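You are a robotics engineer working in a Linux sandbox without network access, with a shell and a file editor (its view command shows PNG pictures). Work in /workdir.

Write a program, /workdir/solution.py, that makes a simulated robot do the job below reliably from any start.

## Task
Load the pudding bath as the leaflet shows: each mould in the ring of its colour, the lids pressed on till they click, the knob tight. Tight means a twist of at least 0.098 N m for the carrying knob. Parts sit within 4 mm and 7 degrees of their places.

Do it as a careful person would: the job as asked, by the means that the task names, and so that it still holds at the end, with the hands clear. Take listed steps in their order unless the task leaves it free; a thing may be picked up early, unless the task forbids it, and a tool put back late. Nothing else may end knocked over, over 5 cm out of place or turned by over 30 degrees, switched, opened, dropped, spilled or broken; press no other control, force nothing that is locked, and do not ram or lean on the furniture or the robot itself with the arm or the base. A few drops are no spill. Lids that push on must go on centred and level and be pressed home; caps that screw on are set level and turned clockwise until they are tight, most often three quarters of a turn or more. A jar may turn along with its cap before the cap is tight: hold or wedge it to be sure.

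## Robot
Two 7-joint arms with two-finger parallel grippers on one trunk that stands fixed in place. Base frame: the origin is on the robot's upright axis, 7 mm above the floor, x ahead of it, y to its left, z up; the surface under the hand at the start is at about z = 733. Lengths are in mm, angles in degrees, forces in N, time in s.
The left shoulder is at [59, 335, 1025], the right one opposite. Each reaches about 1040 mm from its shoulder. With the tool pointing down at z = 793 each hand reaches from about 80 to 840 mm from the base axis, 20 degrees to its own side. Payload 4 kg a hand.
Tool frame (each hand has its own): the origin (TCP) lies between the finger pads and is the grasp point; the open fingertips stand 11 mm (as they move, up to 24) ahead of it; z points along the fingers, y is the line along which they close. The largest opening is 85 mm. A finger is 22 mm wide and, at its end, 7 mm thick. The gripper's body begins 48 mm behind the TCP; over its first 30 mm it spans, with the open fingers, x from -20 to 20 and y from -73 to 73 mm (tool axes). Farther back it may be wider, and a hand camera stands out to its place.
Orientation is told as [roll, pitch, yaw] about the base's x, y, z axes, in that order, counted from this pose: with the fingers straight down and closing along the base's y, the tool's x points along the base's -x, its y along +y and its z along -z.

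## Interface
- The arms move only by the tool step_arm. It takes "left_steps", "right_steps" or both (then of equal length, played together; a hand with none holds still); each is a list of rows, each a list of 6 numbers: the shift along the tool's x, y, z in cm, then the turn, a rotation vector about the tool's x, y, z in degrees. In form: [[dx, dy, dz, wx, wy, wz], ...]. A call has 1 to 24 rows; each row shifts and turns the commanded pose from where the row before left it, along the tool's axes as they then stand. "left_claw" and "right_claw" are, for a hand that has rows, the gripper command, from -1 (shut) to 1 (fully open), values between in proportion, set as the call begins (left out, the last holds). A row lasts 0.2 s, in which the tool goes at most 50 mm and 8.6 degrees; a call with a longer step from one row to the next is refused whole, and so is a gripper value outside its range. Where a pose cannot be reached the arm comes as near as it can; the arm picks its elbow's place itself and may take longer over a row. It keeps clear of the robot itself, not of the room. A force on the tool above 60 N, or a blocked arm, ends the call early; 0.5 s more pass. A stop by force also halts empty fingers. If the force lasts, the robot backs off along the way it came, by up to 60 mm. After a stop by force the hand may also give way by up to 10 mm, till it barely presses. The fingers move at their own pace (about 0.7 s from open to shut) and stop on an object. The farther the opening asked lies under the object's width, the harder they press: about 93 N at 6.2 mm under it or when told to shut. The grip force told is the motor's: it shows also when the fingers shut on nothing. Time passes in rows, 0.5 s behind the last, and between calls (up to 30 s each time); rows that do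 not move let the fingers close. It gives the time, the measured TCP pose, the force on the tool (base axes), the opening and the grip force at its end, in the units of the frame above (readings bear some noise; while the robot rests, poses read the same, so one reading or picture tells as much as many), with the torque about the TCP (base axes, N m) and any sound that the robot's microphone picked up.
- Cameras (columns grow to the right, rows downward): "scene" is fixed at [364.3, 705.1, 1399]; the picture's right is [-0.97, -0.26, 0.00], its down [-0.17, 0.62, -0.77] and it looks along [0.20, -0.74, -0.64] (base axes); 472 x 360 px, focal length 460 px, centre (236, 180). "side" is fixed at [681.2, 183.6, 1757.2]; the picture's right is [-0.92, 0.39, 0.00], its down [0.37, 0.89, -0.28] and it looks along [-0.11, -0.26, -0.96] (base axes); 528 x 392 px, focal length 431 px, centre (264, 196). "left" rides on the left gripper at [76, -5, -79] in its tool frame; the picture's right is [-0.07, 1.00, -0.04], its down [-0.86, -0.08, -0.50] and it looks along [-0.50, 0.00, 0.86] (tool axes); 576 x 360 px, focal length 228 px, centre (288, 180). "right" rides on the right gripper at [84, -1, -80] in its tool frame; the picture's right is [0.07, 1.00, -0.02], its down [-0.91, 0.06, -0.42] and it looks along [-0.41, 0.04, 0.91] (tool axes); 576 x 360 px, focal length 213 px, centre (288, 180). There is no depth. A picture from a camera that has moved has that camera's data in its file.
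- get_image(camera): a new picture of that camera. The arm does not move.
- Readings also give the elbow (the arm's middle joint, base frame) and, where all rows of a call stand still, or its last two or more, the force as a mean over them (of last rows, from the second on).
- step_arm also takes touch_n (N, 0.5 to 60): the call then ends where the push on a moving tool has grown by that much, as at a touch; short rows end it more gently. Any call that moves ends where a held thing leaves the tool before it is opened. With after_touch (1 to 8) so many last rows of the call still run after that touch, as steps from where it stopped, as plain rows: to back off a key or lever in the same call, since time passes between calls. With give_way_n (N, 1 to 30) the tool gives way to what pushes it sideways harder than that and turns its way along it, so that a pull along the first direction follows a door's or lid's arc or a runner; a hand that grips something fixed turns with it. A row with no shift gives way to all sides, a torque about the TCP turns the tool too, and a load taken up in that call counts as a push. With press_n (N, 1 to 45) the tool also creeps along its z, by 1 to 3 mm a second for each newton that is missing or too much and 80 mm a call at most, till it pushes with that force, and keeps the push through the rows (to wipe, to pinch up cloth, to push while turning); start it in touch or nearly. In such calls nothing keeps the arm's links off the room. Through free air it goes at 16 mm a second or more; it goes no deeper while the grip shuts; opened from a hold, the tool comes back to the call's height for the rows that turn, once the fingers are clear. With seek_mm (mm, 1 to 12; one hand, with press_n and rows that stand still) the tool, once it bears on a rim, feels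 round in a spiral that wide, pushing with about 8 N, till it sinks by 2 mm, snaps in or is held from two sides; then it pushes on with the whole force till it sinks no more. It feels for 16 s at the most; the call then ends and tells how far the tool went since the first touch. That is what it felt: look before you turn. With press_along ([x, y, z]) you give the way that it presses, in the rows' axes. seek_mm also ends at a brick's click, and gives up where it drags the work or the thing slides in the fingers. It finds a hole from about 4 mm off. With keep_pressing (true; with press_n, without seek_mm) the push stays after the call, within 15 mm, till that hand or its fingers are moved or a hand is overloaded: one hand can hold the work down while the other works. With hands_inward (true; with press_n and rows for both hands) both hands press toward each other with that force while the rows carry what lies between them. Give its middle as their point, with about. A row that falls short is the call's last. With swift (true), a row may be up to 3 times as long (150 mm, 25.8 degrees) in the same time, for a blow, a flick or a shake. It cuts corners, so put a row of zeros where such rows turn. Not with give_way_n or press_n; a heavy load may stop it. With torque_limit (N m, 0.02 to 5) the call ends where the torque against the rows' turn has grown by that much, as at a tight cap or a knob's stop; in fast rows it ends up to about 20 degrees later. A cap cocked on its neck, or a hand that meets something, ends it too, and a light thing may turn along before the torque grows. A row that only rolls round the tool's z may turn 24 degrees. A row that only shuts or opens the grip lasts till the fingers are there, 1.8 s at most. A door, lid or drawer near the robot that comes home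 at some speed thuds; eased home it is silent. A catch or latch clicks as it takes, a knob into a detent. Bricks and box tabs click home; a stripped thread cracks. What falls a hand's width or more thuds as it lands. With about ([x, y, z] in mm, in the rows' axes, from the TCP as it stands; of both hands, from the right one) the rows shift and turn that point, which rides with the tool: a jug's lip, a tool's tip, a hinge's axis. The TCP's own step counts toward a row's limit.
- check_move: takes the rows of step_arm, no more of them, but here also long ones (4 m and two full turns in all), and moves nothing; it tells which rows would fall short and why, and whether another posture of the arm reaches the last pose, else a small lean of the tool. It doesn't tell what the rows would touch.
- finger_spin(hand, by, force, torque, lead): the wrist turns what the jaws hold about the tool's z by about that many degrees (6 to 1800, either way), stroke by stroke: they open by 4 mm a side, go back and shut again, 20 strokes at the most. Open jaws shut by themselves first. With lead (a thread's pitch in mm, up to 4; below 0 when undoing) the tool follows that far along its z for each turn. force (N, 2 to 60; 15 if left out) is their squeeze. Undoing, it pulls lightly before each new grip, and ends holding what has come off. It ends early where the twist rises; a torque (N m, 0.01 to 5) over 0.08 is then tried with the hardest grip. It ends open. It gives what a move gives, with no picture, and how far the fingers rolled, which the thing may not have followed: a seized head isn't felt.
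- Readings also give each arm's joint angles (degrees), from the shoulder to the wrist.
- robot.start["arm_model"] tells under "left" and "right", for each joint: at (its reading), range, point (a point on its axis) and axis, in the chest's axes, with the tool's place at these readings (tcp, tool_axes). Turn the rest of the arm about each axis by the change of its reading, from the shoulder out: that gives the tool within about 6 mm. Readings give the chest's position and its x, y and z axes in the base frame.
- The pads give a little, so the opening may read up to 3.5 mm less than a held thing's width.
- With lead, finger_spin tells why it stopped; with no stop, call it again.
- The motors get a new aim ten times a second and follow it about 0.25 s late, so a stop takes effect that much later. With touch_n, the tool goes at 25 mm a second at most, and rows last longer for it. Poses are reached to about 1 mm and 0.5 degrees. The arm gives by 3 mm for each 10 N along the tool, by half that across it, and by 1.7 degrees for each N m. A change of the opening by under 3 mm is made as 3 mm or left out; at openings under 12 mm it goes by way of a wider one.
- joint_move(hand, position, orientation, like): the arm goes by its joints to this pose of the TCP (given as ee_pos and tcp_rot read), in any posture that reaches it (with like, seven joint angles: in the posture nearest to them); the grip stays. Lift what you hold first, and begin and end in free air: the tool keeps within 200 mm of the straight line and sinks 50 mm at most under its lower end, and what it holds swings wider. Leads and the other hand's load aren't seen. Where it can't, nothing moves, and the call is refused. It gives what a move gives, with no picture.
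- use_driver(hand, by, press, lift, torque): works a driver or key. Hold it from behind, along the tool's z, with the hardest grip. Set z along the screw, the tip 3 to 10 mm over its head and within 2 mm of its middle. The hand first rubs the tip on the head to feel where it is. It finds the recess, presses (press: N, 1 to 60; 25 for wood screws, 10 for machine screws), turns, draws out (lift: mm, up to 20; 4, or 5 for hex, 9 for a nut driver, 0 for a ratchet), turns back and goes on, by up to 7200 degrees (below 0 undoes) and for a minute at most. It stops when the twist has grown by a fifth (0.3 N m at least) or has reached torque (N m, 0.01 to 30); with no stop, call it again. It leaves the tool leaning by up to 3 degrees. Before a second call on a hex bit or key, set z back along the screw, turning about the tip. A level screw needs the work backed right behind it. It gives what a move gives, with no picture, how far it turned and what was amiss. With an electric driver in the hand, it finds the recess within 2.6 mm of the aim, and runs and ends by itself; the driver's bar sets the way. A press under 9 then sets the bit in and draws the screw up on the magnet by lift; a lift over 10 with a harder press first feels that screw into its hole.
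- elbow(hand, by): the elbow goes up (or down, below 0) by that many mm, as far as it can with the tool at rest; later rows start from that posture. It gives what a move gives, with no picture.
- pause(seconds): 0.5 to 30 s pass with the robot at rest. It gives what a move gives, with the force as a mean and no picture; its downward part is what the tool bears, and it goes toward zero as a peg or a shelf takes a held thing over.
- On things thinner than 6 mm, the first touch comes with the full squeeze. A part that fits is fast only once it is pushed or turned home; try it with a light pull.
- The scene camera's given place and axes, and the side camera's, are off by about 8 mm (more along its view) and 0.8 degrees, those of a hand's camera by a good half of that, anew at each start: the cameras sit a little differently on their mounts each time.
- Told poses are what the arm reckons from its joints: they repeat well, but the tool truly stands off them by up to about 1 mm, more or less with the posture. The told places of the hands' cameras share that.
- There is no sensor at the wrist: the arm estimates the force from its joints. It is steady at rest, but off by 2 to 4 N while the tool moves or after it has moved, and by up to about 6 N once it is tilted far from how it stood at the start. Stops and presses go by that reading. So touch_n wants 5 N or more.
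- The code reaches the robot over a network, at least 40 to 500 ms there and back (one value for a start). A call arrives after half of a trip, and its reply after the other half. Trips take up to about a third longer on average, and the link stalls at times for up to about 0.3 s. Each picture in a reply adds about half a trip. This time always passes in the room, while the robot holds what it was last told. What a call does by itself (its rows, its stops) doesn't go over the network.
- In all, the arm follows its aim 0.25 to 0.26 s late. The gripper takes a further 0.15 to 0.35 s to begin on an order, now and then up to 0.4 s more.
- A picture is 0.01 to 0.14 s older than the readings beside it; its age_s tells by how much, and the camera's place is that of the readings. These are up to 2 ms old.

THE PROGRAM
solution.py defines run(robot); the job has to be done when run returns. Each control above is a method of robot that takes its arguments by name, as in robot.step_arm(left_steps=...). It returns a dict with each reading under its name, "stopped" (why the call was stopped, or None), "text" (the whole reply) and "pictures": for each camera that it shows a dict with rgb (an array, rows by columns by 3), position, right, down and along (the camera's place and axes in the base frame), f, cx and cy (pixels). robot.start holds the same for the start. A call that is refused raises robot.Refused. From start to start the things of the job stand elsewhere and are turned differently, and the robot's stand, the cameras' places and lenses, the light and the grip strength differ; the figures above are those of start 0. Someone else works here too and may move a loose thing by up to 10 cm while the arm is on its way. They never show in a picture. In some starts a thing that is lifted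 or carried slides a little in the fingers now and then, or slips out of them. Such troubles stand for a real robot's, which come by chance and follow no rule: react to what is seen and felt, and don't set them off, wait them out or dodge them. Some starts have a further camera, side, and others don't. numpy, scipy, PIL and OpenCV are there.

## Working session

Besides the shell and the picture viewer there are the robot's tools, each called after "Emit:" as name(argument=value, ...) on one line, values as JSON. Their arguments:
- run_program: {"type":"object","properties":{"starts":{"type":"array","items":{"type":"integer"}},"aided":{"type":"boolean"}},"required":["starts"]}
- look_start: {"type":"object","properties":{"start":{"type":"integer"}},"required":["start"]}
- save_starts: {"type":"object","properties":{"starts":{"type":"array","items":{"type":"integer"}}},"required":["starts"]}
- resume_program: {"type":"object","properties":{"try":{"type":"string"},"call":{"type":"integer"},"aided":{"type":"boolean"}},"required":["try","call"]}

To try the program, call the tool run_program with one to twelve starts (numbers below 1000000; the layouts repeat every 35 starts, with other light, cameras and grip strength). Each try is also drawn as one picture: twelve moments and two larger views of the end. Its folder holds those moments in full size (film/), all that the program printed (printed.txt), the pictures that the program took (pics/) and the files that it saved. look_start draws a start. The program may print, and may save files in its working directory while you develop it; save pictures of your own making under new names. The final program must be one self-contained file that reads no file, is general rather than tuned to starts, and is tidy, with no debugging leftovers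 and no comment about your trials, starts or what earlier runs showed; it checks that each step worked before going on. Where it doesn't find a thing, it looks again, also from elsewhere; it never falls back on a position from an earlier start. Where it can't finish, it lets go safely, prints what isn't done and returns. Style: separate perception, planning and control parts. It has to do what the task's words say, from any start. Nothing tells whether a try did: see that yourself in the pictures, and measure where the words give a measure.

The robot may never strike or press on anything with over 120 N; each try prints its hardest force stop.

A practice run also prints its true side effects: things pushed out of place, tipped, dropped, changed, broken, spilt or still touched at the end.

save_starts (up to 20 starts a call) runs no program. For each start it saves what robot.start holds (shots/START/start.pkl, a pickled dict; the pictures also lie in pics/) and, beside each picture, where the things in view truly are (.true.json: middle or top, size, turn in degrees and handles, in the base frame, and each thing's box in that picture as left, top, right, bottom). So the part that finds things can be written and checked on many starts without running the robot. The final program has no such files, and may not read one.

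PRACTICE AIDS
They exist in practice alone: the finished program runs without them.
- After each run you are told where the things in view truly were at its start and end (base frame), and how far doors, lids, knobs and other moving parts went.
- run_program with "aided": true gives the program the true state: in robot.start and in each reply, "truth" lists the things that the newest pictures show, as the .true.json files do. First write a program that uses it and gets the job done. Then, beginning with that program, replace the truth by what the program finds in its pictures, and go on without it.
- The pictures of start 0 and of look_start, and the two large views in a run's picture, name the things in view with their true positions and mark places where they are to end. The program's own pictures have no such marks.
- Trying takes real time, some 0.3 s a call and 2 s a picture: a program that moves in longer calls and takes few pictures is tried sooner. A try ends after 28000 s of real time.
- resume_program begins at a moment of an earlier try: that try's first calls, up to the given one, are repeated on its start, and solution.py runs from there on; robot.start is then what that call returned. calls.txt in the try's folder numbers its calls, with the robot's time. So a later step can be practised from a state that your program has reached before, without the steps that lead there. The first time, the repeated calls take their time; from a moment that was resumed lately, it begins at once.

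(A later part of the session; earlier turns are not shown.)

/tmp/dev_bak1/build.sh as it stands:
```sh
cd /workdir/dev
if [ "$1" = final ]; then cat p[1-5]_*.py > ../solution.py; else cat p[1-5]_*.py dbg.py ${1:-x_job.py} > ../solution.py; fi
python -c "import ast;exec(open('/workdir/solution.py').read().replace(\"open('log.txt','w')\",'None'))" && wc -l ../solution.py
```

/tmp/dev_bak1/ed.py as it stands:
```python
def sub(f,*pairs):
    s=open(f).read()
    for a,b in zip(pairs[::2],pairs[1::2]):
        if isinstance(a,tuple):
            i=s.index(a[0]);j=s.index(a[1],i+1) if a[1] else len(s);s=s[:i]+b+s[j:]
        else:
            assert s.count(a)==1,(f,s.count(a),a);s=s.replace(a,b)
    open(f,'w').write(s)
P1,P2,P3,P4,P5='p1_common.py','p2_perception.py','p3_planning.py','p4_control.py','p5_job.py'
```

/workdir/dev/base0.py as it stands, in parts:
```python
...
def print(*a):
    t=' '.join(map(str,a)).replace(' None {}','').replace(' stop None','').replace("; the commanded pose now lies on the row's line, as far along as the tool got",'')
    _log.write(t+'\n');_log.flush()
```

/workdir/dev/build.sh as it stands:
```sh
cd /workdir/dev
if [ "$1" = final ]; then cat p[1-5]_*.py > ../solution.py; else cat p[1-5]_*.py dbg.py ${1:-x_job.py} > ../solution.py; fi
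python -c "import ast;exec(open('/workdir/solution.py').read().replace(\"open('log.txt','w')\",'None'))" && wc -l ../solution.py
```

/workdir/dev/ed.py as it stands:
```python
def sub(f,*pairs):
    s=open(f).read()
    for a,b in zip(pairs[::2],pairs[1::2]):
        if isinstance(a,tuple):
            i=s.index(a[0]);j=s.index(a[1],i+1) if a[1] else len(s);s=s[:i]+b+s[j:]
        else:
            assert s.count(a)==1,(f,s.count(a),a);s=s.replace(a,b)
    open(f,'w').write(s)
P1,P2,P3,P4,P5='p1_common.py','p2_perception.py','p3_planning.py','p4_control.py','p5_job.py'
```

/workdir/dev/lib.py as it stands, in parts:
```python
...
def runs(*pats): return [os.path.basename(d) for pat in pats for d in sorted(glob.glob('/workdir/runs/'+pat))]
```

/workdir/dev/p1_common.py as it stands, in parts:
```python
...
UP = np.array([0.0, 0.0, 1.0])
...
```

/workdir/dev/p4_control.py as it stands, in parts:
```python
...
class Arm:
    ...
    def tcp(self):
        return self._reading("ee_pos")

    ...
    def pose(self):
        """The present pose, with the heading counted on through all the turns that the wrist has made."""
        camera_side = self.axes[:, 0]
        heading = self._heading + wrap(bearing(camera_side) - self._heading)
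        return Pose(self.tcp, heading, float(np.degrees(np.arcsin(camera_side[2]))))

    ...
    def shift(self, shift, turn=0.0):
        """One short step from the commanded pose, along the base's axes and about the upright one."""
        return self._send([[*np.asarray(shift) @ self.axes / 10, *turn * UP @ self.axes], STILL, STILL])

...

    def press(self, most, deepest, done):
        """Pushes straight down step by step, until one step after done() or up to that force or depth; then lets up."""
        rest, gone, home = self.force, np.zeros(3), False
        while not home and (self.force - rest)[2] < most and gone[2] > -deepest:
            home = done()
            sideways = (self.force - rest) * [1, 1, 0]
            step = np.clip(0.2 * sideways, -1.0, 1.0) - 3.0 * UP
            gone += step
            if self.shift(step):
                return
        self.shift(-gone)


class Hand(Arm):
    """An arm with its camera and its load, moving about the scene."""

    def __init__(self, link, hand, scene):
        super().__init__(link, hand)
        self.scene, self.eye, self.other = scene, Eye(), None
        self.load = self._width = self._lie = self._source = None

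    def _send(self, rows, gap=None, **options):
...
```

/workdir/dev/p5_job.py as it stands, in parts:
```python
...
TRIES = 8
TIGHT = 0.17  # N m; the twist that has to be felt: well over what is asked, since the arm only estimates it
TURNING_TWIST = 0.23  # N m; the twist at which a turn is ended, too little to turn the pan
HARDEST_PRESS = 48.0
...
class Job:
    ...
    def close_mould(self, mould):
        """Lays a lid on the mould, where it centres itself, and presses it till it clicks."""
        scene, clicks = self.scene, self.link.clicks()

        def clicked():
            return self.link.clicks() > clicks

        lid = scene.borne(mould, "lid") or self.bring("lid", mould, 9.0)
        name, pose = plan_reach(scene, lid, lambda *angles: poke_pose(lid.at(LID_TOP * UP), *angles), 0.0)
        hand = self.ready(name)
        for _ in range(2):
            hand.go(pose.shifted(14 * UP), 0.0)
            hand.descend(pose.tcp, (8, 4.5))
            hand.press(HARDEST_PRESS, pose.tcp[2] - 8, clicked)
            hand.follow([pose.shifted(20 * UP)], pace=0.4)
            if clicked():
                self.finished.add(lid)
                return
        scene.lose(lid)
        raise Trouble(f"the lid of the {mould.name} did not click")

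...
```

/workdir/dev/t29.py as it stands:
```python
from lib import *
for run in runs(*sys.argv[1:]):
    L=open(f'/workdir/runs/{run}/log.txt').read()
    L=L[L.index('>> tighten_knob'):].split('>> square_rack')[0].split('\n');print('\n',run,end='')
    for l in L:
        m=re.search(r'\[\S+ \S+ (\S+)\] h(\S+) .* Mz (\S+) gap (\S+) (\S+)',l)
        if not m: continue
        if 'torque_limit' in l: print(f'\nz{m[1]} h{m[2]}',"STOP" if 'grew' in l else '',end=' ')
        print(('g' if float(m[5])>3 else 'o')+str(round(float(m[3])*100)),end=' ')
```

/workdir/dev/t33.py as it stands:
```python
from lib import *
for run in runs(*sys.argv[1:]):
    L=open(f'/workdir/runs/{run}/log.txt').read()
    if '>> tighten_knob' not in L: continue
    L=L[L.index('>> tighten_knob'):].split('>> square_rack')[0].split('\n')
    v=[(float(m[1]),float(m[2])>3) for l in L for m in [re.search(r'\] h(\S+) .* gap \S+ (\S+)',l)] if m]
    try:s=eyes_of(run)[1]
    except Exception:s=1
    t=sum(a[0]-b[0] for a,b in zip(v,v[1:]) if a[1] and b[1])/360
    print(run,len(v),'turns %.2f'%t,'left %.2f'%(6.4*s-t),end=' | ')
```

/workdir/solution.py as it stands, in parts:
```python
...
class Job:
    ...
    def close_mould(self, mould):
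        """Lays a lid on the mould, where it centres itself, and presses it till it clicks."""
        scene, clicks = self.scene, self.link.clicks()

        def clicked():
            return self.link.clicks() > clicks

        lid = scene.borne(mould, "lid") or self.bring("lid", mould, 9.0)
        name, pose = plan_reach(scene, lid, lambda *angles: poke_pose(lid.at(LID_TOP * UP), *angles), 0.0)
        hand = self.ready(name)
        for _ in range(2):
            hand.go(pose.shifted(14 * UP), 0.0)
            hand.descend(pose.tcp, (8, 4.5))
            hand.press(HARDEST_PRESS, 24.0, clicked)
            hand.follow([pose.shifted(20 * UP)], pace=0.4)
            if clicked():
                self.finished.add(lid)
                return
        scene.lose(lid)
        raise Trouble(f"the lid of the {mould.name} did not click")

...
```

```bash
cd /workdir/runs; for r in 031_start78 031_start110; do awk '/>> close_mould:red mould$/{c=1} /TROUBLE/{if(c)exit} c' $r/log.txt | grep "gap 0.00\|sits\|set_down [0-9-]" | cut -c1-125 ; echo; done
```

```text
  = set_down 2.3
  = sits lid [649.3, 102.6, 795.0] yaw -84.4 lean 0.0 | err [-0.7, -0.4, -2.0] tyaw -134 ttilt 0
   #181 t296 l x2 [649.4, 102.6, 857.2] h-21.5 t0.0 F [-0.3, 0.4, -0.3] Mz 0.03 gap 0.00 66.20  
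   #182 t297 l x4 [649.5, 102.5, 850.4] h-21.5 t0.0 F [0.2, -1.3, -0.5] Mz -0.04 gap 0.00 66.00 {'touch_n': 6.0} 
   #183 t298 l x3 [649.6, 102.7, 846.9] h-21.5 t-0.1 F [-0.4, 0.3, 2.2] Mz 0.00 gap 0.00 66.50 {'touch_n': 6.0} 
   #184 t300 l x3 [649.5, 102.1, 845.2] h-21.5 t0.0 F [-1.1, -0.1, 3.4] Mz -0.07 gap 0.00 77.90  
   #185 t301 l x3 [649.7, 102.1, 845.1] h-21.6 t0.1 F [-1.3, -0.7, 7.4] Mz -0.06 gap 0.00 78.20  
   #186 t302 l x3 [649.9, 101.9, 845.1] h-21.5 t0.2 F [-1.6, 0.6, 10.6] Mz -0.05 gap 0.00 77.60  
   #187 t303 l x3 [650.0, 102.0, 844.8] h-21.5 t0.3 F [-2.1, 0.4, 13.9] Mz -0.06 gap 0.00 77.40  
   #188 t305 l x3 [650.1, 102.1, 844.7] h-21.5 t0.4 F [-3.6, 1.2, 18.1] Mz -0.06 gap 0.00 78.20  
   #189 t306 l x3 [650.1, 102.0, 844.7] h-21.5 t0.5 F [-3.9, 1.9, 22.0] Mz -0.05 gap 0.00 78.10  
   #190 t307 l x3 [650.0, 102.0, 844.6] h-21.5 t0.8 F [-3.4, 1.8, 25.3] Mz -0.06 gap 0.00 78.00  
   #191 t308 l x3 [650.1, 102.1, 844.6] h-21.5 t1.0 F [-3.9, 1.4, 29.0] Mz -0.07 gap 0.00 77.80  
   #192 t310 l x3 [649.5, 102.4, 847.1] h-21.5 t0.0 F [-1.4, -0.4, 0.8] Mz -0.10 gap 0.00 65.40  ['heard: snap']
   #193 t311 l x3 [649.3, 102.3, 863.3] h-21.5 t0.0 F [0.9, -1.3, -1.2] Mz -0.20 gap 0.00 65.50  
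  = set_down 1.9
  = sits lid [655.2, 39.2, 795.0] yaw -84.4 lean 0.0 | err [0.2, 0.2, -2.0] tyaw 13 ttilt 0
   #212 t338 l x4 [655.0, 38.9, 857.4] h-26.2 t-0.2 F [0.1, 0.2, 0.6] Mz 0.02 gap 0.00 68.60  
   #213 t340 l x4 [655.1, 39.1, 850.0] h-26.2 t-0.2 F [0.8, 0.1, 0.7] Mz 0.25 gap 0.00 68.80 {'touch_n': 6.0} 
   #214 t341 l x3 [655.1, 39.0, 848.1] h-26.3 t-0.2 F [0.8, -1.7, 1.8] Mz 0.19 gap 0.00 68.60 {'touch_n': 6.0} 
   #215 t342 l x3 [655.2, 39.0, 845.0] h-26.2 t-0.2 F [0.7, -2.3, -0.1] Mz 0.06 gap 0.00 67.90  
   #216 t343 l x3 [655.7, 38.7, 844.9] h-26.3 t0.0 F [-0.1, -1.9, 4.0] Mz 0.09 gap 0.00 77.00  
   #217 t345 l x3 [656.3, 38.3, 844.9] h-26.3 t0.2 F [-0.4, -1.2, 7.8] Mz 0.11 gap 0.00 77.40  
   #218 t346 l x3 [656.7, 38.3, 844.9] h-26.2 t0.3 F [-1.6, 0.0, 11.0] Mz 0.13 gap 0.00 78.10  
   #219 t347 l x3 [656.6, 38.3, 844.8] h-26.2 t0.5 F [-1.0, -0.2, 14.0] Mz 0.14 gap 0.00 77.70  
   #220 t348 l x3 [656.6, 38.4, 844.8] h-26.3 t0.7 F [-0.9, -0.8, 17.4] Mz 0.13 gap 0.00 77.60  
   #221 t349 l x3 [656.7, 38.4, 844.7] h-26.3 t0.7 F [-2.2, -0.1, 21.3] Mz 0.14 gap 0.00 77.90  
   #222 t351 l x3 [656.6, 38.3, 844.7] h-26.2 t0.9 F [-2.5, 0.7, 25.1] Mz 0.13 gap 0.00 77.40  
   #223 t352 l x3 [655.9, 39.4, 848.4] h-26.2 t-0.1 F [0.6, 1.0, -1.1] Mz -0.03 gap 0.00 67.40  
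   #224 t353 l x3 [654.5, 38.7, 862.7] h-26.2 t0.1 F [-2.4, -1.0, -0.7] Mz -0.03 gap 0.00 67.40  
   #225 t354 l x2 [655.5, 39.2, 856.6] h-26.8 t0.1 F [2.2, -0.1, -0.3] Mz 0.00 gap 0.00 67.90  
   #226 t356 l x4 [655.1, 39.8, 850.8] h-26.7 t0.1 F [0.5, -0.6, 0.9] Mz 0.14 gap 0.00 67.90 {'touch_n': 6.0} 
   #227 t357 l x4 [655.3, 39.3, 847.7] h-26.7 t0.1 F [0.8, -1.5, 0.5] Mz 0.07 gap 0.00 67.60 {'touch_n': 6.0} 
   #228 t358 l x3 [655.5, 39.4, 845.1] h-26.7 t0.1 F [0.4, -2.6, 2.1] Mz 0.04 gap 0.00 77.60  
   #229 t359 l x3 [655.4, 39.2, 845.1] h-26.7 t0.2 F [0.6, -2.0, 5.2] Mz 0.05 gap 0.00 77.90  
   #230 t361 l x3 [655.9, 38.6, 845.0] h-26.7 t0.3 F [-0.5, -1.0, 8.9] Mz 0.02 gap 0.00 77.30  
   #231 t362 l x3 [656.3, 38.4, 844.9] h-26.7 t0.2 F [-1.4, 0.1, 12.2] Mz 0.01 gap 0.00 77.60  
   #232 t363 l x3 [656.2, 38.4, 844.9] h-26.7 t0.4 F [-0.7, -0.3, 15.1] Mz -0.04 gap 0.00 77.50  
   #233 t364 l x3 [656.3, 38.4, 844.9] h-26.7 t0.5 F [-1.8, 0.4, 19.0] Mz -0.03 gap 0.00 77.50  
   #234 t366 l x3 [656.4, 38.4, 844.8] h-26.7 t0.5 F [-3.1, 1.1, 22.9] Mz -0.04 gap 0.00 76.90  
   #235 t367 l x3 [656.3, 38.4, 844.8] h-26.7 t0.8 F [-2.2, 0.8, 26.2] Mz -0.03 gap 0.00 78.00  
   #236 t368 l x3 [655.0, 38.5, 848.6] h-26.7 t-0.2 F [-1.4, 1.3, -0.4] Mz 0.03 gap 0.00 68.00  
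   #237 t369 l x3 [656.0, 39.1, 862.5] h-26.2 t-0.2 F [-0.3, -0.7, -1.0] Mz -0.02 gap 0.00 68.10  

  = set_down 2.5
  = sits lid [694.1, 153.8, 788.9] yaw -96.8 lean 0.0 | err [-0.9, -0.2, -4.1] tyaw 69 ttilt 0
   #180 t338 l x2 [694.1, 153.7, 851.0] h-16.0 t0.0 F [0.2, -0.8, 0.0] Mz 0.13 gap 0.00 42.90  
   #181 t340 l x4 [694.3, 153.7, 845.9] h-16.0 t0.0 F [0.2, -1.2, -0.6] Mz 0.12 gap 0.00 42.50 {'touch_n': 6.0} 
   #182 t341 l x4 [694.1, 153.7, 841.2] h-16.0 t0.0 F [1.0, -0.4, -1.1] Mz 0.00 gap 0.00 42.70 {'touch_n': 6.0} 
   #183 t343 l x3 [694.5, 153.6, 841.2] h-16.0 t0.1 F [0.8, -0.3, 1.3] Mz -0.01 gap 0.00 43.10  
   #184 t344 l x3 [694.9, 153.5, 841.0] h-15.9 t0.5 F [0.4, 0.1, 5.3] Mz 0.02 gap 0.00 42.80  
   #185 t346 l x3 [695.2, 153.4, 840.9] h-15.9 t0.6 F [-1.5, 0.5, 9.5] Mz 0.02 gap 0.00 42.50  
   #186 t347 l x3 [695.1, 153.4, 840.9] h-15.9 t0.8 F [-0.1, 0.1, 11.7] Mz 0.02 gap 0.00 42.60  
   #187 t348 l x3 [695.1, 153.3, 840.9] h-15.9 t0.9 F [-1.2, 0.5, 15.5] Mz 0.03 gap 0.00 42.60  
   #188 t350 l x3 [695.2, 153.3, 840.8] h-15.9 t0.9 F [-2.9, 1.0, 19.4] Mz 0.02 gap 0.00 42.80  
   #189 t351 l x3 [695.2, 153.3, 840.8] h-15.9 t1.1 F [-2.4, 0.9, 22.7] Mz 0.03 gap 0.00 42.50  
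   #190 t353 l x3 [695.3, 153.3, 840.6] h-15.9 t1.2 F [-4.0, 1.3, 26.7] Mz 0.02 gap 0.00 42.70  
   #191 t354 l x3 [693.9, 153.7, 841.1] h-15.9 t0.2 F [0.5, -0.5, 0.4] Mz -0.02 gap 0.00 42.90  
   #192 t356 l x3 [694.5, 153.8, 857.4] h-15.9 t-0.2 F [0.4, 0.8, -0.7] Mz 0.01 gap 0.00 42.70  ['heard: snap']
  = set_down 2.5
  = sits lid [687.0, 89.4, 788.9] yaw -96.8 lean 0.0 | err [0.0, 0.4, -4.1] tyaw 138 ttilt 0
   #211 t389 l x6 [687.4, 89.3, 851.1] h-21.4 t-0.3 F [0.8, -1.0, -1.1] Mz 0.18 gap 0.00 42.30  
   #212 t390 l x4 [686.2, 89.5, 844.9] h-21.5 t-0.3 F [-0.3, -0.2, -1.3] Mz 0.00 gap 0.00 42.50 {'touch_n': 6.0} 
   #213 t392 l x3 [686.8, 89.5, 841.8] h-21.5 t-0.3 F [-0.1, -1.0, -1.1] Mz 0.01 gap 0.00 42.40 {'touch_n': 6.0} 
   #214 t393 l x3 [688.1, 89.5, 841.0] h-21.5 t-0.2 F [0.2, 0.0, 1.4] Mz 0.07 gap 0.00 42.40  
   #215 t395 l x3 [688.3, 89.2, 840.9] h-21.5 t-0.1 F [0.1, 0.4, 4.8] Mz 0.07 gap 0.00 42.70  
   #216 t396 l x3 [689.1, 89.2, 840.5] h-21.5 t0.0 F [-1.7, 0.4, 8.5] Mz 0.08 gap 0.00 42.50  
   #217 t398 l x3 [689.1, 89.3, 840.4] h-21.5 t0.3 F [-1.1, 0.3, 12.0] Mz 0.05 gap 0.00 43.20  
   #218 t399 l x3 [689.5, 89.3, 840.3] h-21.5 t0.4 F [-2.0, 0.9, 15.8] Mz 0.06 gap 0.00 42.60  
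   #219 t401 l x3 [689.6, 89.5, 840.3] h-21.5 t0.5 F [-2.2, 0.6, 17.9] Mz 0.05 gap 0.00 42.70  
   #220 t402 l x3 [689.5, 89.4, 840.2] h-21.4 t0.7 F [-2.2, 1.0, 21.3] Mz 0.07 gap 0.00 43.10  
   #221 t403 l x3 [689.5, 89.6, 840.1] h-21.5 t0.8 F [-2.6, 1.0, 24.6] Mz 0.07 gap 0.00 42.70  
   #222 t405 l x3 [687.5, 89.3, 842.1] h-21.5 t-0.3 F [-0.3, 0.2, -0.1] Mz 0.09 gap 0.00 42.30  
   #223 t406 l x3 [686.8, 89.5, 857.3] h-21.5 t-0.0 F [-0.7, 0.6, -0.5] Mz 0.12 gap 0.00 42.50  
   #224 t408 l x2 [687.4, 89.8, 851.0] h-21.5 t0.3 F [-0.2, -0.1, -0.4] Mz 0.15 gap 0.00 41.80  
   #225 t409 l x4 [687.1, 89.1, 845.2] h-21.5 t0.3 F [-0.1, -0.6, -0.8] Mz 0.23 gap 0.00 43.00 {'touch_n': 6.0} 
   #226 t411 l x4 [686.6, 89.5, 841.6] h-21.5 t0.3 F [-1.1, -0.9, -1.2] Mz 0.21 gap 0.00 42.80 {'touch_n': 6.0} 
   #227 t412 l x3 [686.9, 89.4, 840.8] h-21.5 t0.4 F [-1.1, -0.1, 1.7] Mz 0.17 gap 0.00 43.10  
   #228 t414 l x3 [687.8, 89.1, 841.0] h-21.5 t0.5 F [-1.1, -0.1, 5.4] Mz 0.14 gap 0.00 43.00  
   #229 t415 l x3 [687.8, 89.1, 840.9] h-21.5 t0.7 F [-1.1, 0.2, 8.9] Mz 0.15 gap 0.00 42.90  
   #230 t416 l x3 [688.2, 88.9, 840.8] h-21.5 t0.8 F [-2.0, 0.8, 12.4] Mz 0.13 gap 0.00 43.70  
   #231 t418 l x3 [688.7, 89.0, 840.9] h-21.5 t0.9 F [-2.5, 0.2, 15.9] Mz 0.16 gap 0.00 42.90  
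   #232 t419 l x3 [688.9, 89.0, 840.8] h-21.5 t1.2 F [-2.3, -0.1, 18.8] Mz 0.15 gap 0.00 42.90  
   #233 t421 l x3 [689.6, 88.6, 840.7] h-21.5 t1.2 F [-3.0, 0.4, 22.6] Mz 0.15 gap 0.00 43.00  
   #234 t422 l x3 [689.6, 88.6, 840.6] h-21.5 t1.4 F [-3.2, 0.4, 26.3] Mz 0.17 gap 0.00 43.00  
   #235 t424 l x3 [687.5, 89.7, 842.0] h-21.5 t0.3 F [-0.2, -1.0, -1.0] Mz 0.26 gap 0.00 42.80  
   #236 t425 l x3 [686.7, 88.8, 856.9] h-20.9 t-0.3 F [-0.2, -0.8, -1.0] Mz 0.07 gap 0.00 42.20  
```

```bash
cd /workdir/dev; cat > t34.py <<'E'
from lib import *
for run in runs(*sys.argv[1:]):
    L=[l for l in open(f'/workdir/runs/{run}/log.txt') if ' F [' in l or 'snap' in l]
    for i,l in enumerate(L):
        if 'snap' in l:
            print(run,' '.join(('*' if 'snap' in x else '')+('T' if 'stopped' in x else '')+('%s/%.0f'%(m[1][1:],float(m[2])) if m else 'pic') for x in L[i-3:i+3] for m in [re.search(r'\[\S+ \S+ (\S+)\] h.* F \[\S+ \S+ (\S+)\]',x)]))
E
python t34.py 031_start54 031_start10[5-8] 029_start78 025_start74 025_start75
```

```text
031_start54 48.6/1 43.1/1 38.1/1 *T29.0/0 T29.1/1 28.8/1
031_start54 50.1/2 44.4/2 40.1/2 *T30.6/2 T30.4/2 30.4/2
031_start54 48.2/1 43.4/1 37.7/2 *T29.1/1 T29.1/2 29.1/2
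031_start54 50.5/1 44.8/-0 39.9/1 *T30.8/-2 T30.7/0 30.7/0
031_start105 36.0/8 35.8/12 35.6/16 *34.6/18 34.5/22 37.8/1
031_start105 35.8/7 35.7/12 35.6/16 *34.6/19 34.5/22 37.4/0
031_start105 34.8/8 34.7/11 34.6/15 *33.8/18 33.8/21 35.7/1
031_start105 34.8/9 35.0/11 34.8/15 *33.8/18 33.8/21 37.8/1
031_start106 42.5/0 36.7/1 32.0/2 *T22.4/3 T22.4/2 22.4/2
031_start106 37.2/5 37.1/9 37.0/12 *35.8/16 35.8/20 39.7/0
031_start106 39.2/1 37.2/4 37.0/8 *36.1/10 36.0/15 39.1/0
031_start106 37.1/12 37.0/16 37.0/19 *36.1/23 36.0/27 39.1/-1
031_start107 49.0/13 48.8/17 48.5/20 *47.6/23 47.6/29 51.1/-0
031_start107 48.8/8 48.7/12 48.6/16 *47.8/19 47.8/24 50.9/-0
031_start107 48.9/14 48.8/19 48.7/22 *48.0/25 47.9/29 50.9/1
031_start107 47.9/7 47.8/10 47.7/14 *46.5/17 46.5/21 50.7/-0
031_start108 65.6/3 60.2/1 54.9/2 *T45.4/2 T44.9/3 45.2/2
031_start108 65.1/1 59.1/2 54.2/2 *T44.7/2 T44.7/3 44.7/2
031_start108 61.4/4 61.3/7 61.1/10 *60.7/13 60.7/17 63.3/2
031_start108 62.5/2 61.7/5 61.6/8 *60.6/10 60.5/13 62.7/1
029_start78 44.8/22 44.7/25 44.7/29 *43.7/30 43.6/34 44.9/-1
029_start78 44.7/22 44.6/25 44.6/29 *43.5/32 43.5/35 45.0/-0
029_start78 44.3/22 44.2/26 44.1/29 *43.4/31 43.4/34 44.5/0
029_start78 44.4/23 44.3/27 44.2/30 *43.4/31 43.4/35 44.6/0
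025_start74 56.1/18 56.1/21 55.9/25 *54.9/28 54.9/31 56.1/1
025_start74 56.1/12 56.1/16 56.0/20 *55.1/22 55.1/26 56.1/2
025_start74 56.3/14 56.2/17 56.1/21 *55.0/24 55.0/28 55.9/1
025_start74 56.1/18 56.0/22 55.9/26 *55.1/28 55.1/32 56.2/1
025_start75 T41.8/1 41.6/4 41.5/8 *40.3/10 40.3/13 41.4/-0
025_start75 41.6/-0 36.9/0 T28.3/1 *T27.2/-1 28.2/0 53.5/-1
025_start75 47.4/2 41.8/3 36.8/3 *T27.5/2 T27.6/2 27.5/1
025_start75 41.5/5 41.4/8 41.3/12 *40.3/15 40.2/18 41.1/0
```

```bash
cd /workdir/dev && cat > e.py <<'E'
from ed import *
sub(P4,('    def press(','class Hand'),'''    def press(self, most, lowest, done):
        """Pushes straight down, harder step by step, then lets up.

        It ends one step after done(), at the force `most`, or where the tool has sunk to the height `lowest`.
        """
        rest, gone = self.force, np.zeros(3)
        for _ in range(24):
            home, sideways = done(), (self.force - rest) * [1, 1, 0]
            step = np.clip(0.2 * sideways, -1.0, 1.0) - 3.0 * UP
            gone += step
            if self.shift(step):
                return
            if home or (self.force - rest)[2] > most or self.tcp[2] < lowest:
                break
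        for _ in range(2):
            self.shift(-gone / 2)


''')
sub(P5,'hand.press(HARDEST_PRESS, 24.0, clicked)','hand.press(HARDEST_PRESS, pose.tcp[2] - 8, clicked)')
E
python e.py; python t29.py 031_start107 031_start111 031_start108| awk '{ if (NF>4 || NF<3) print; }' | cut -c1-150 | tail -50; python t33.py '031*'
```

```text
z862.8 h-158.1  g3 o3 o4 o-5 g9 
z862.5 h-158.3  g-8 o-9 o19 o-17 g-9 
z861.1 h-157.8  g-16 o11 o-11 o15 g1 
z860.7 h-157.5  g14 o15 o-11 o-4 g-4 
z859.7 h91.1 STOP g-8 o-5 o5 g7 g12 g-9 g-4 g0 g-4 g-6 g-18 g-27 g-16 g-2 g4 g-17 o-2 o-2 o0 g-7 
z859.9 h88.3 STOP g17 o9 o9 g-6 g-20 g-9 g3 g2 g-1 g5 g-9 g-24 g-13 g-8 g-1 g-2 o-2 o-3 o-22 g-10 
z859.4 h50.7 STOP g6 o-5 o-10 g-12 g-10 g-2 g9 g-3 g-11 g-5 g-12 g-21 g-5 g-12 g-9 g-19 o-18 o-19 o-15 g-6 
z859.1 h86.0 STOP g-19 o-9 o-7 g-7 g10 g-1 g11 g3 g3 g3 g-7 g-3 g7 g-5 g-20 g3 o-11 o-11 o13 g13 
z859.1 h77.6 STOP g-14 o8 o13 g-9 g-1 g-4 g-5 g-4 g-8 g-12 g8 g-4 g-14 g-6 g6 g11 o-9 g-18 g-25 g6 g8 g-3 g-11 g13 g-18 g-15 g-11 g1 g-9 g-16 o-14 o-1
z858.9 h48.7 STOP g-4 o-4 o-10 g-13 g-17 g-2 g-6 g-1 g-10 g-5 g10 g-7 g4 g-1 g8 g11 o10 o10 o-17 g-21 
z860.0 h97.4 STOP g-7 o-10 o-19 g-21 g-24 g-22 g6 o5 o5 o-5 g-2 
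z859.7 h60.6 STOP g9 o10 o-13 g7 g-7 g-3 g-4 g-23 g-28 g6 g-6 g-10 g-23 g-16 g-17 g-14 o-13 o-13 o-19 g-18 
z859.0 h89.7 STOP g4 o3 o0 g3 g-2 g3 g-13 g-3 g6 g0 g-8 g7 g-16 g-2 g0 g-2 o-3 o-3 o-10 g-11 
z859.5 h98.6 STOP g-7 o-5 o-19 g-20 g-19 g-22 g-4 g-17 g3 g-1 g-8 g13 o12 o12 o-4 g1 
z859.0 h-47.6 STOP g-7 o-5 o-9 g-13 g12 g-3 g-6 g-4 g-12 g5 g-14 g5 g-2 g4 g-3 g-6 o-7 o-6 o-8 g-3 
z858.2 h75.9 STOP g-13 o11 o-7 g0 g-2 g9 g-11 g-17 g-9 g3 g4 g-3 g-4 g-8 g14 g2 o1 o1 o-5 g-12 
z858.7 h100.3 STOP g0 o2 o-16 g-17 g-12 g-16 g-20 g-7 g-3 g1 g-8 g-22 g-12 g-24 g-19 g-17 o-13 o-12 o-26 g-31 
z858.4 h95.2 STOP g-6 o-4 o-4 g-2 g-19 g-32 g-18 g-11 g-8 g2 g2 g-1 g11 g3 g10 g-5 o-5 o-5 o7 g11 
z858.5 h52.6 STOP g2 o4 o-5 g-9 g-17 g-5 g-7 g0 g-1 g-9 g-9 g-9 g-15 g-16 g-8 g-9 o-10 o-10 o3 g3 
z857.6 h-46.9 STOP g7 o8 o-17 g-25 g-12 g-9 g-17 g2 g-11 g-10 g-7 g3 g-3 g-10 g-4 g-1 o-22 g-24 g-9 g-28 g1 g-3 g-4 g0 g5 o5 o4 o-6 g9 
z857.2 h50.2 STOP g17 o9 o-4 g0 g-21 g6 g-5 g-15 g-13 g8 g1 g-5 g-12 g-3 g13 g21 o21 o21 o-18 g-21 
z857.7 h96.6 STOP g-4 o-3 o-10 g-9 g-17 g-9 g3 g-8 g-8 g2 g-4 g-4 g-4 g-14 g5 g7 o7 o7 o-9 g-8 
z857.9 h94.8 STOP g-5 o-4 o2 g8 g-17 g-17 g0 g-2 g-15 g-4 g-9 g-12 g-4 g-8 g3 g2 o-6 o-6 o-27 g-10 
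z857.7 h100.7 STOP g2 o1 o-9 g-7 g-9 g8 g14 g-3 g-7 g-13 g-19 g-24 g-11 g-2 g-6 g-19 o-21 o-20 o-9 g-10 
z857.0 h-158.4 STOP g17 o16 o0 o1 g-18 g-13 g-10 g-7 g-3 g-3 g-12 g-15 g-9 g-15 g-5 g-9 g-20 o-16 o-15 o-11 g-7 
z857.7 h65.9 STOP g13 o13 o4 g-9 g-17 g15 g-4 g-10 g-5 g-4 g5 g22 g-4 g20 g7 g-12 o-17 o-16 o4 g6 
z857.9 h91.4 STOP g1 o14 o9 g7 g7 g23 g51 o-13 g-13 g34 o-5 g-5 g38 o-23 o-23 o0 
 031_start108o-9 o0 o-23 o-26 o-12 g-16 o-16 o-14 g-5 
z885.2 h-87.6  g-4 o-10 o-13 g-15 
z886.1 h-87.0  g-41 o-39 o-6 g-10 
z885.1 h-87.5  g-24 o-24 o-11 g-13 
z883.4 h-87.4  g-5 o-18 o11 g-9 
z883.2 h-87.1  g-26 o-15 o-10 g-4 
z883.9 h-87.4  g-20 o-15 o-8 g-3 
z883.2 h-87.2  g-33 o-30 o13 g11 
z882.3 h-87.6  g-32 o-26 o3 g-9 
z882.1 h-87.0  g-8 o-7 o-2 g-6 
z881.7 h-87.0  g-25 o-20 o-23 g-20 
z881.6 h-87.3  g-28 o-23 o-6 g-8 
z880.1 h-87.0  g-29 o-22 o3 g-4 
z883.1 h-87.5  g-30 o-38 o1 g3 
z880.7 h-64.7 STOP g14 o14 o-19 g-10 g-9 g-17 g-16 g-7 g-17 g-22 g-11 g-21 g-14 g-7 g2 g1 o-4 o-5 o-20 g-14 
z880.5 h6.1 STOP g-10 o1 o-7 g-9 g-4 g-2 g0 g-19 g-18 g-24 g-11 g-11 g7 g6 g15 g9 o8 o8 o-10 g-5 
z879.7 h-63.4 STOP g-14 o-17 o-11 g-12 g-8 g-4 g-8 g-12 g-14 g-17 g-7 g-7 g-4 g-4 g-8 g-15 o-28 o-28 o-4 g-5 
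z879.6 h14.3 STOP g-6 o-6 o2 g0 g13 g11 g11 g-14 g-23 g-8 g-6 g-3 g-14 g-15 g-21 g-20 o-19 o-20 o-10 g-16 
z879.6 h26.5 STOP g9 o10 o-16 g-12 g-19 g-18 g-11 g-13 g-22 g-20 g0 g-6 g-22 g-30 g-25 g-37 o-33 o-32 o9 g16 
z879.9 h-71.4 STOP g8 o11 o4 g-4 g-14 g-25 g-24 g-17 g-9 g-12 g-18 g-19 g-27 g-18 g-11 g-9 o-10 o-8 o-10 g1 
z879.1 h26.6 STOP g-1 o0 o21 g14 g-3 g-9 g-12 g-13 g-20 g-14 g-18 g-14 g-7 g5 g-8 g0 o-2 o-1 o-19 g-21 
z878.4 h28.3 STOP g-18 o-12 o-9 g-2 g5 g14 g4 g8 g12 g13 g15 o2 o4 o-11 g-8 
z878.6 h25.8 STOP g-15 o-10 o-19 g-27 g2 g30 o-26 g-27 g19 o-24 g-24 g28 o-29 o-29 o2 
031_start105 149 turns 6.59 left -0.63 | 031_start106 129 turns 5.40 left 0.57 | 031_start107 348 turns 6.78 left -0.89 | 031_start108 258 turns 5.59 left 1.10 | 031_start111 544 turns 7.09 left -1.16 | 031_start112 150 turns 6.07 left 0.44 | 031_start54 142 turns 5.74 left 0.91 | 
```

```bash
cd /workdir/runs/031_start109; n=$(grep -n "did not get hold" log.txt | head -1 | cut -d: -f1); sed -n "$((n-14)),$((n))p" log.txt | cut -c1-250; n=$(grep -n "yellow mould is not where" log.txt | head -1 | cut -d: -f1); sed -n "$((n-4)),$((n))p" log.txt | cut -c1-250; grep -n "TROUBLE\|RIGHT" log.txt | cut -c1-150
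```

```text
   #246 t400 l x3 [672.0, 26.9, 859.1] h-26.6 t0.2 F [-0.9, -0.5, -0.5] Mz -0.03 gap 0.00 45.10  
   #247 t401 l x3 [671.6, 27.2, 874.0] h-26.6 t0.2 F [0.6, -0.6, -1.0] Mz -0.05 gap 0.00 44.80  
>> close_mould:yellow mould
>> close_mould:yellow mould/approach:lid
   #248 t404 l x14 [400.4, 400.1, 1001.3] h0.1 t-0.2 F [1.8, -2.5, -0.5] Mz 0.01 gap 14.00 0.10  
   #249 t408 r x13 [782.2, -281.4, 835.5] h-20.2 t5.0 F [1.2, 0.8, -1.3] Mz 0.09 gap 34.10 0.10  
   #250 pic 76 right 
  = refresh {'lid': 0.9}
  = approach Transfer(hand='right', tilt=5.0, pick_heading=np.float64(-20.0), place_heading=np.float64(45.733734352725094), cost=np.float64(4.666068523993202)) lid [784.1, -281.9, 748.2] yaw 0.0 lean 0.0 | err [0.1, 0.1, 1.2] tyaw -17 ttilt 0
   #251 t409 r x5 [782.8, -281.3, 827.1] h-20.2 t5.0 F [0.2, 0.0, -1.8] Mz 0.13 gap 34.10 0.10 {'touch_n': 6.0} 
   #252 t412 r x13 [782.9, -282.2, 791.3] h-20.2 t5.0 F [0.4, 2.4, -2.4] Mz 0.16 gap 34.10 0.10 {'touch_n': 6.0} 
   #253 t414 r x4 [782.5, -280.7, 785.0] h-20.2 t5.0 F [-0.5, 1.6, -2.0] Mz 0.31 gap 34.10 0.20 {'touch_n': 6.0} 
   #254 t415 r x2 [782.5, -280.7, 784.9] h-20.1 t5.0 F [0.4, 0.6, -1.7] Mz 0.04 gap 0.00 45.00  
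   #255 t417 r x2 [782.5, -280.7, 785.0] h-20.1 t5.0 F [0.6, 0.5, -1.7] Mz 0.03 gap 26.00 0.00  
!! TROUBLE close_mould the fingers did not get hold of the lid
>> close_mould:yellow mould/look_down_on
   #762 t1250 r x18 [634.1, -77.7, 901.1] h45.7 t0.1 F [0.7, -0.2, -3.3] Mz 0.07 gap 16.40 55.70  
   #763 pic 227 right 
  = measure !! NONE yellow mould [670.0, -40.8, 761.2] yaw -90.8 lean 0.0 | err [-0.0, 0.2, 0.2] tyaw 122 ttilt 0
!! TROUBLE close_mould the yellow mould is not where it should be
185:!! TROUBLE look_down_on the green mould slipped out of the fingers
363:!! TROUBLE close_mould the fingers did not get hold of the lid
481:!! TROUBLE close_mould the lid of the yellow mould did not click
547:  = plan_righting !! RIGHT lid 1 l h-32 t5 > h-34 t5 c2
625:!! TROUBLE close_mould the lid of the yellow mould did not click
691:  = plan_righting !! RIGHT lid 1 l h-42 t5 > h-42 t5 c2
769:!! TROUBLE close_mould the lid of the yellow mould did not click
855:  = plan_righting !! RIGHT lid 1 l h-32 t5 > h-34 t5 c2
933:!! TROUBLE close_mould the lid of the yellow mould did not click
1031:!! TROUBLE close_mould the yellow mould is not where it should be
1123:  = plan_righting !! RIGHT lid 1 l h-42 t5 > h-42 t5 c0
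1148:!! TROUBLE seat_mould no yellow mould is to be seen
1213:  = plan_righting !! RIGHT yellow mould 1 r h56 t5 > h39 t5 c1
1321:!! TROUBLE close_mould the lid of the yellow mould did not click
1397:  = plan_righting !! RIGHT lid 3 r h36 t5 > h26 t5 c2
1473:!! TROUBLE close_mould the lid of the yellow mould did not click
```

```bash
cd /workdir/dev && python - <<'E'
from ed import *
sub(P5,'TIGHT = 0.17 ','TIGHT = 0.19 ')
E
sh build.sh
```

```text
1968 ../solution.py
```

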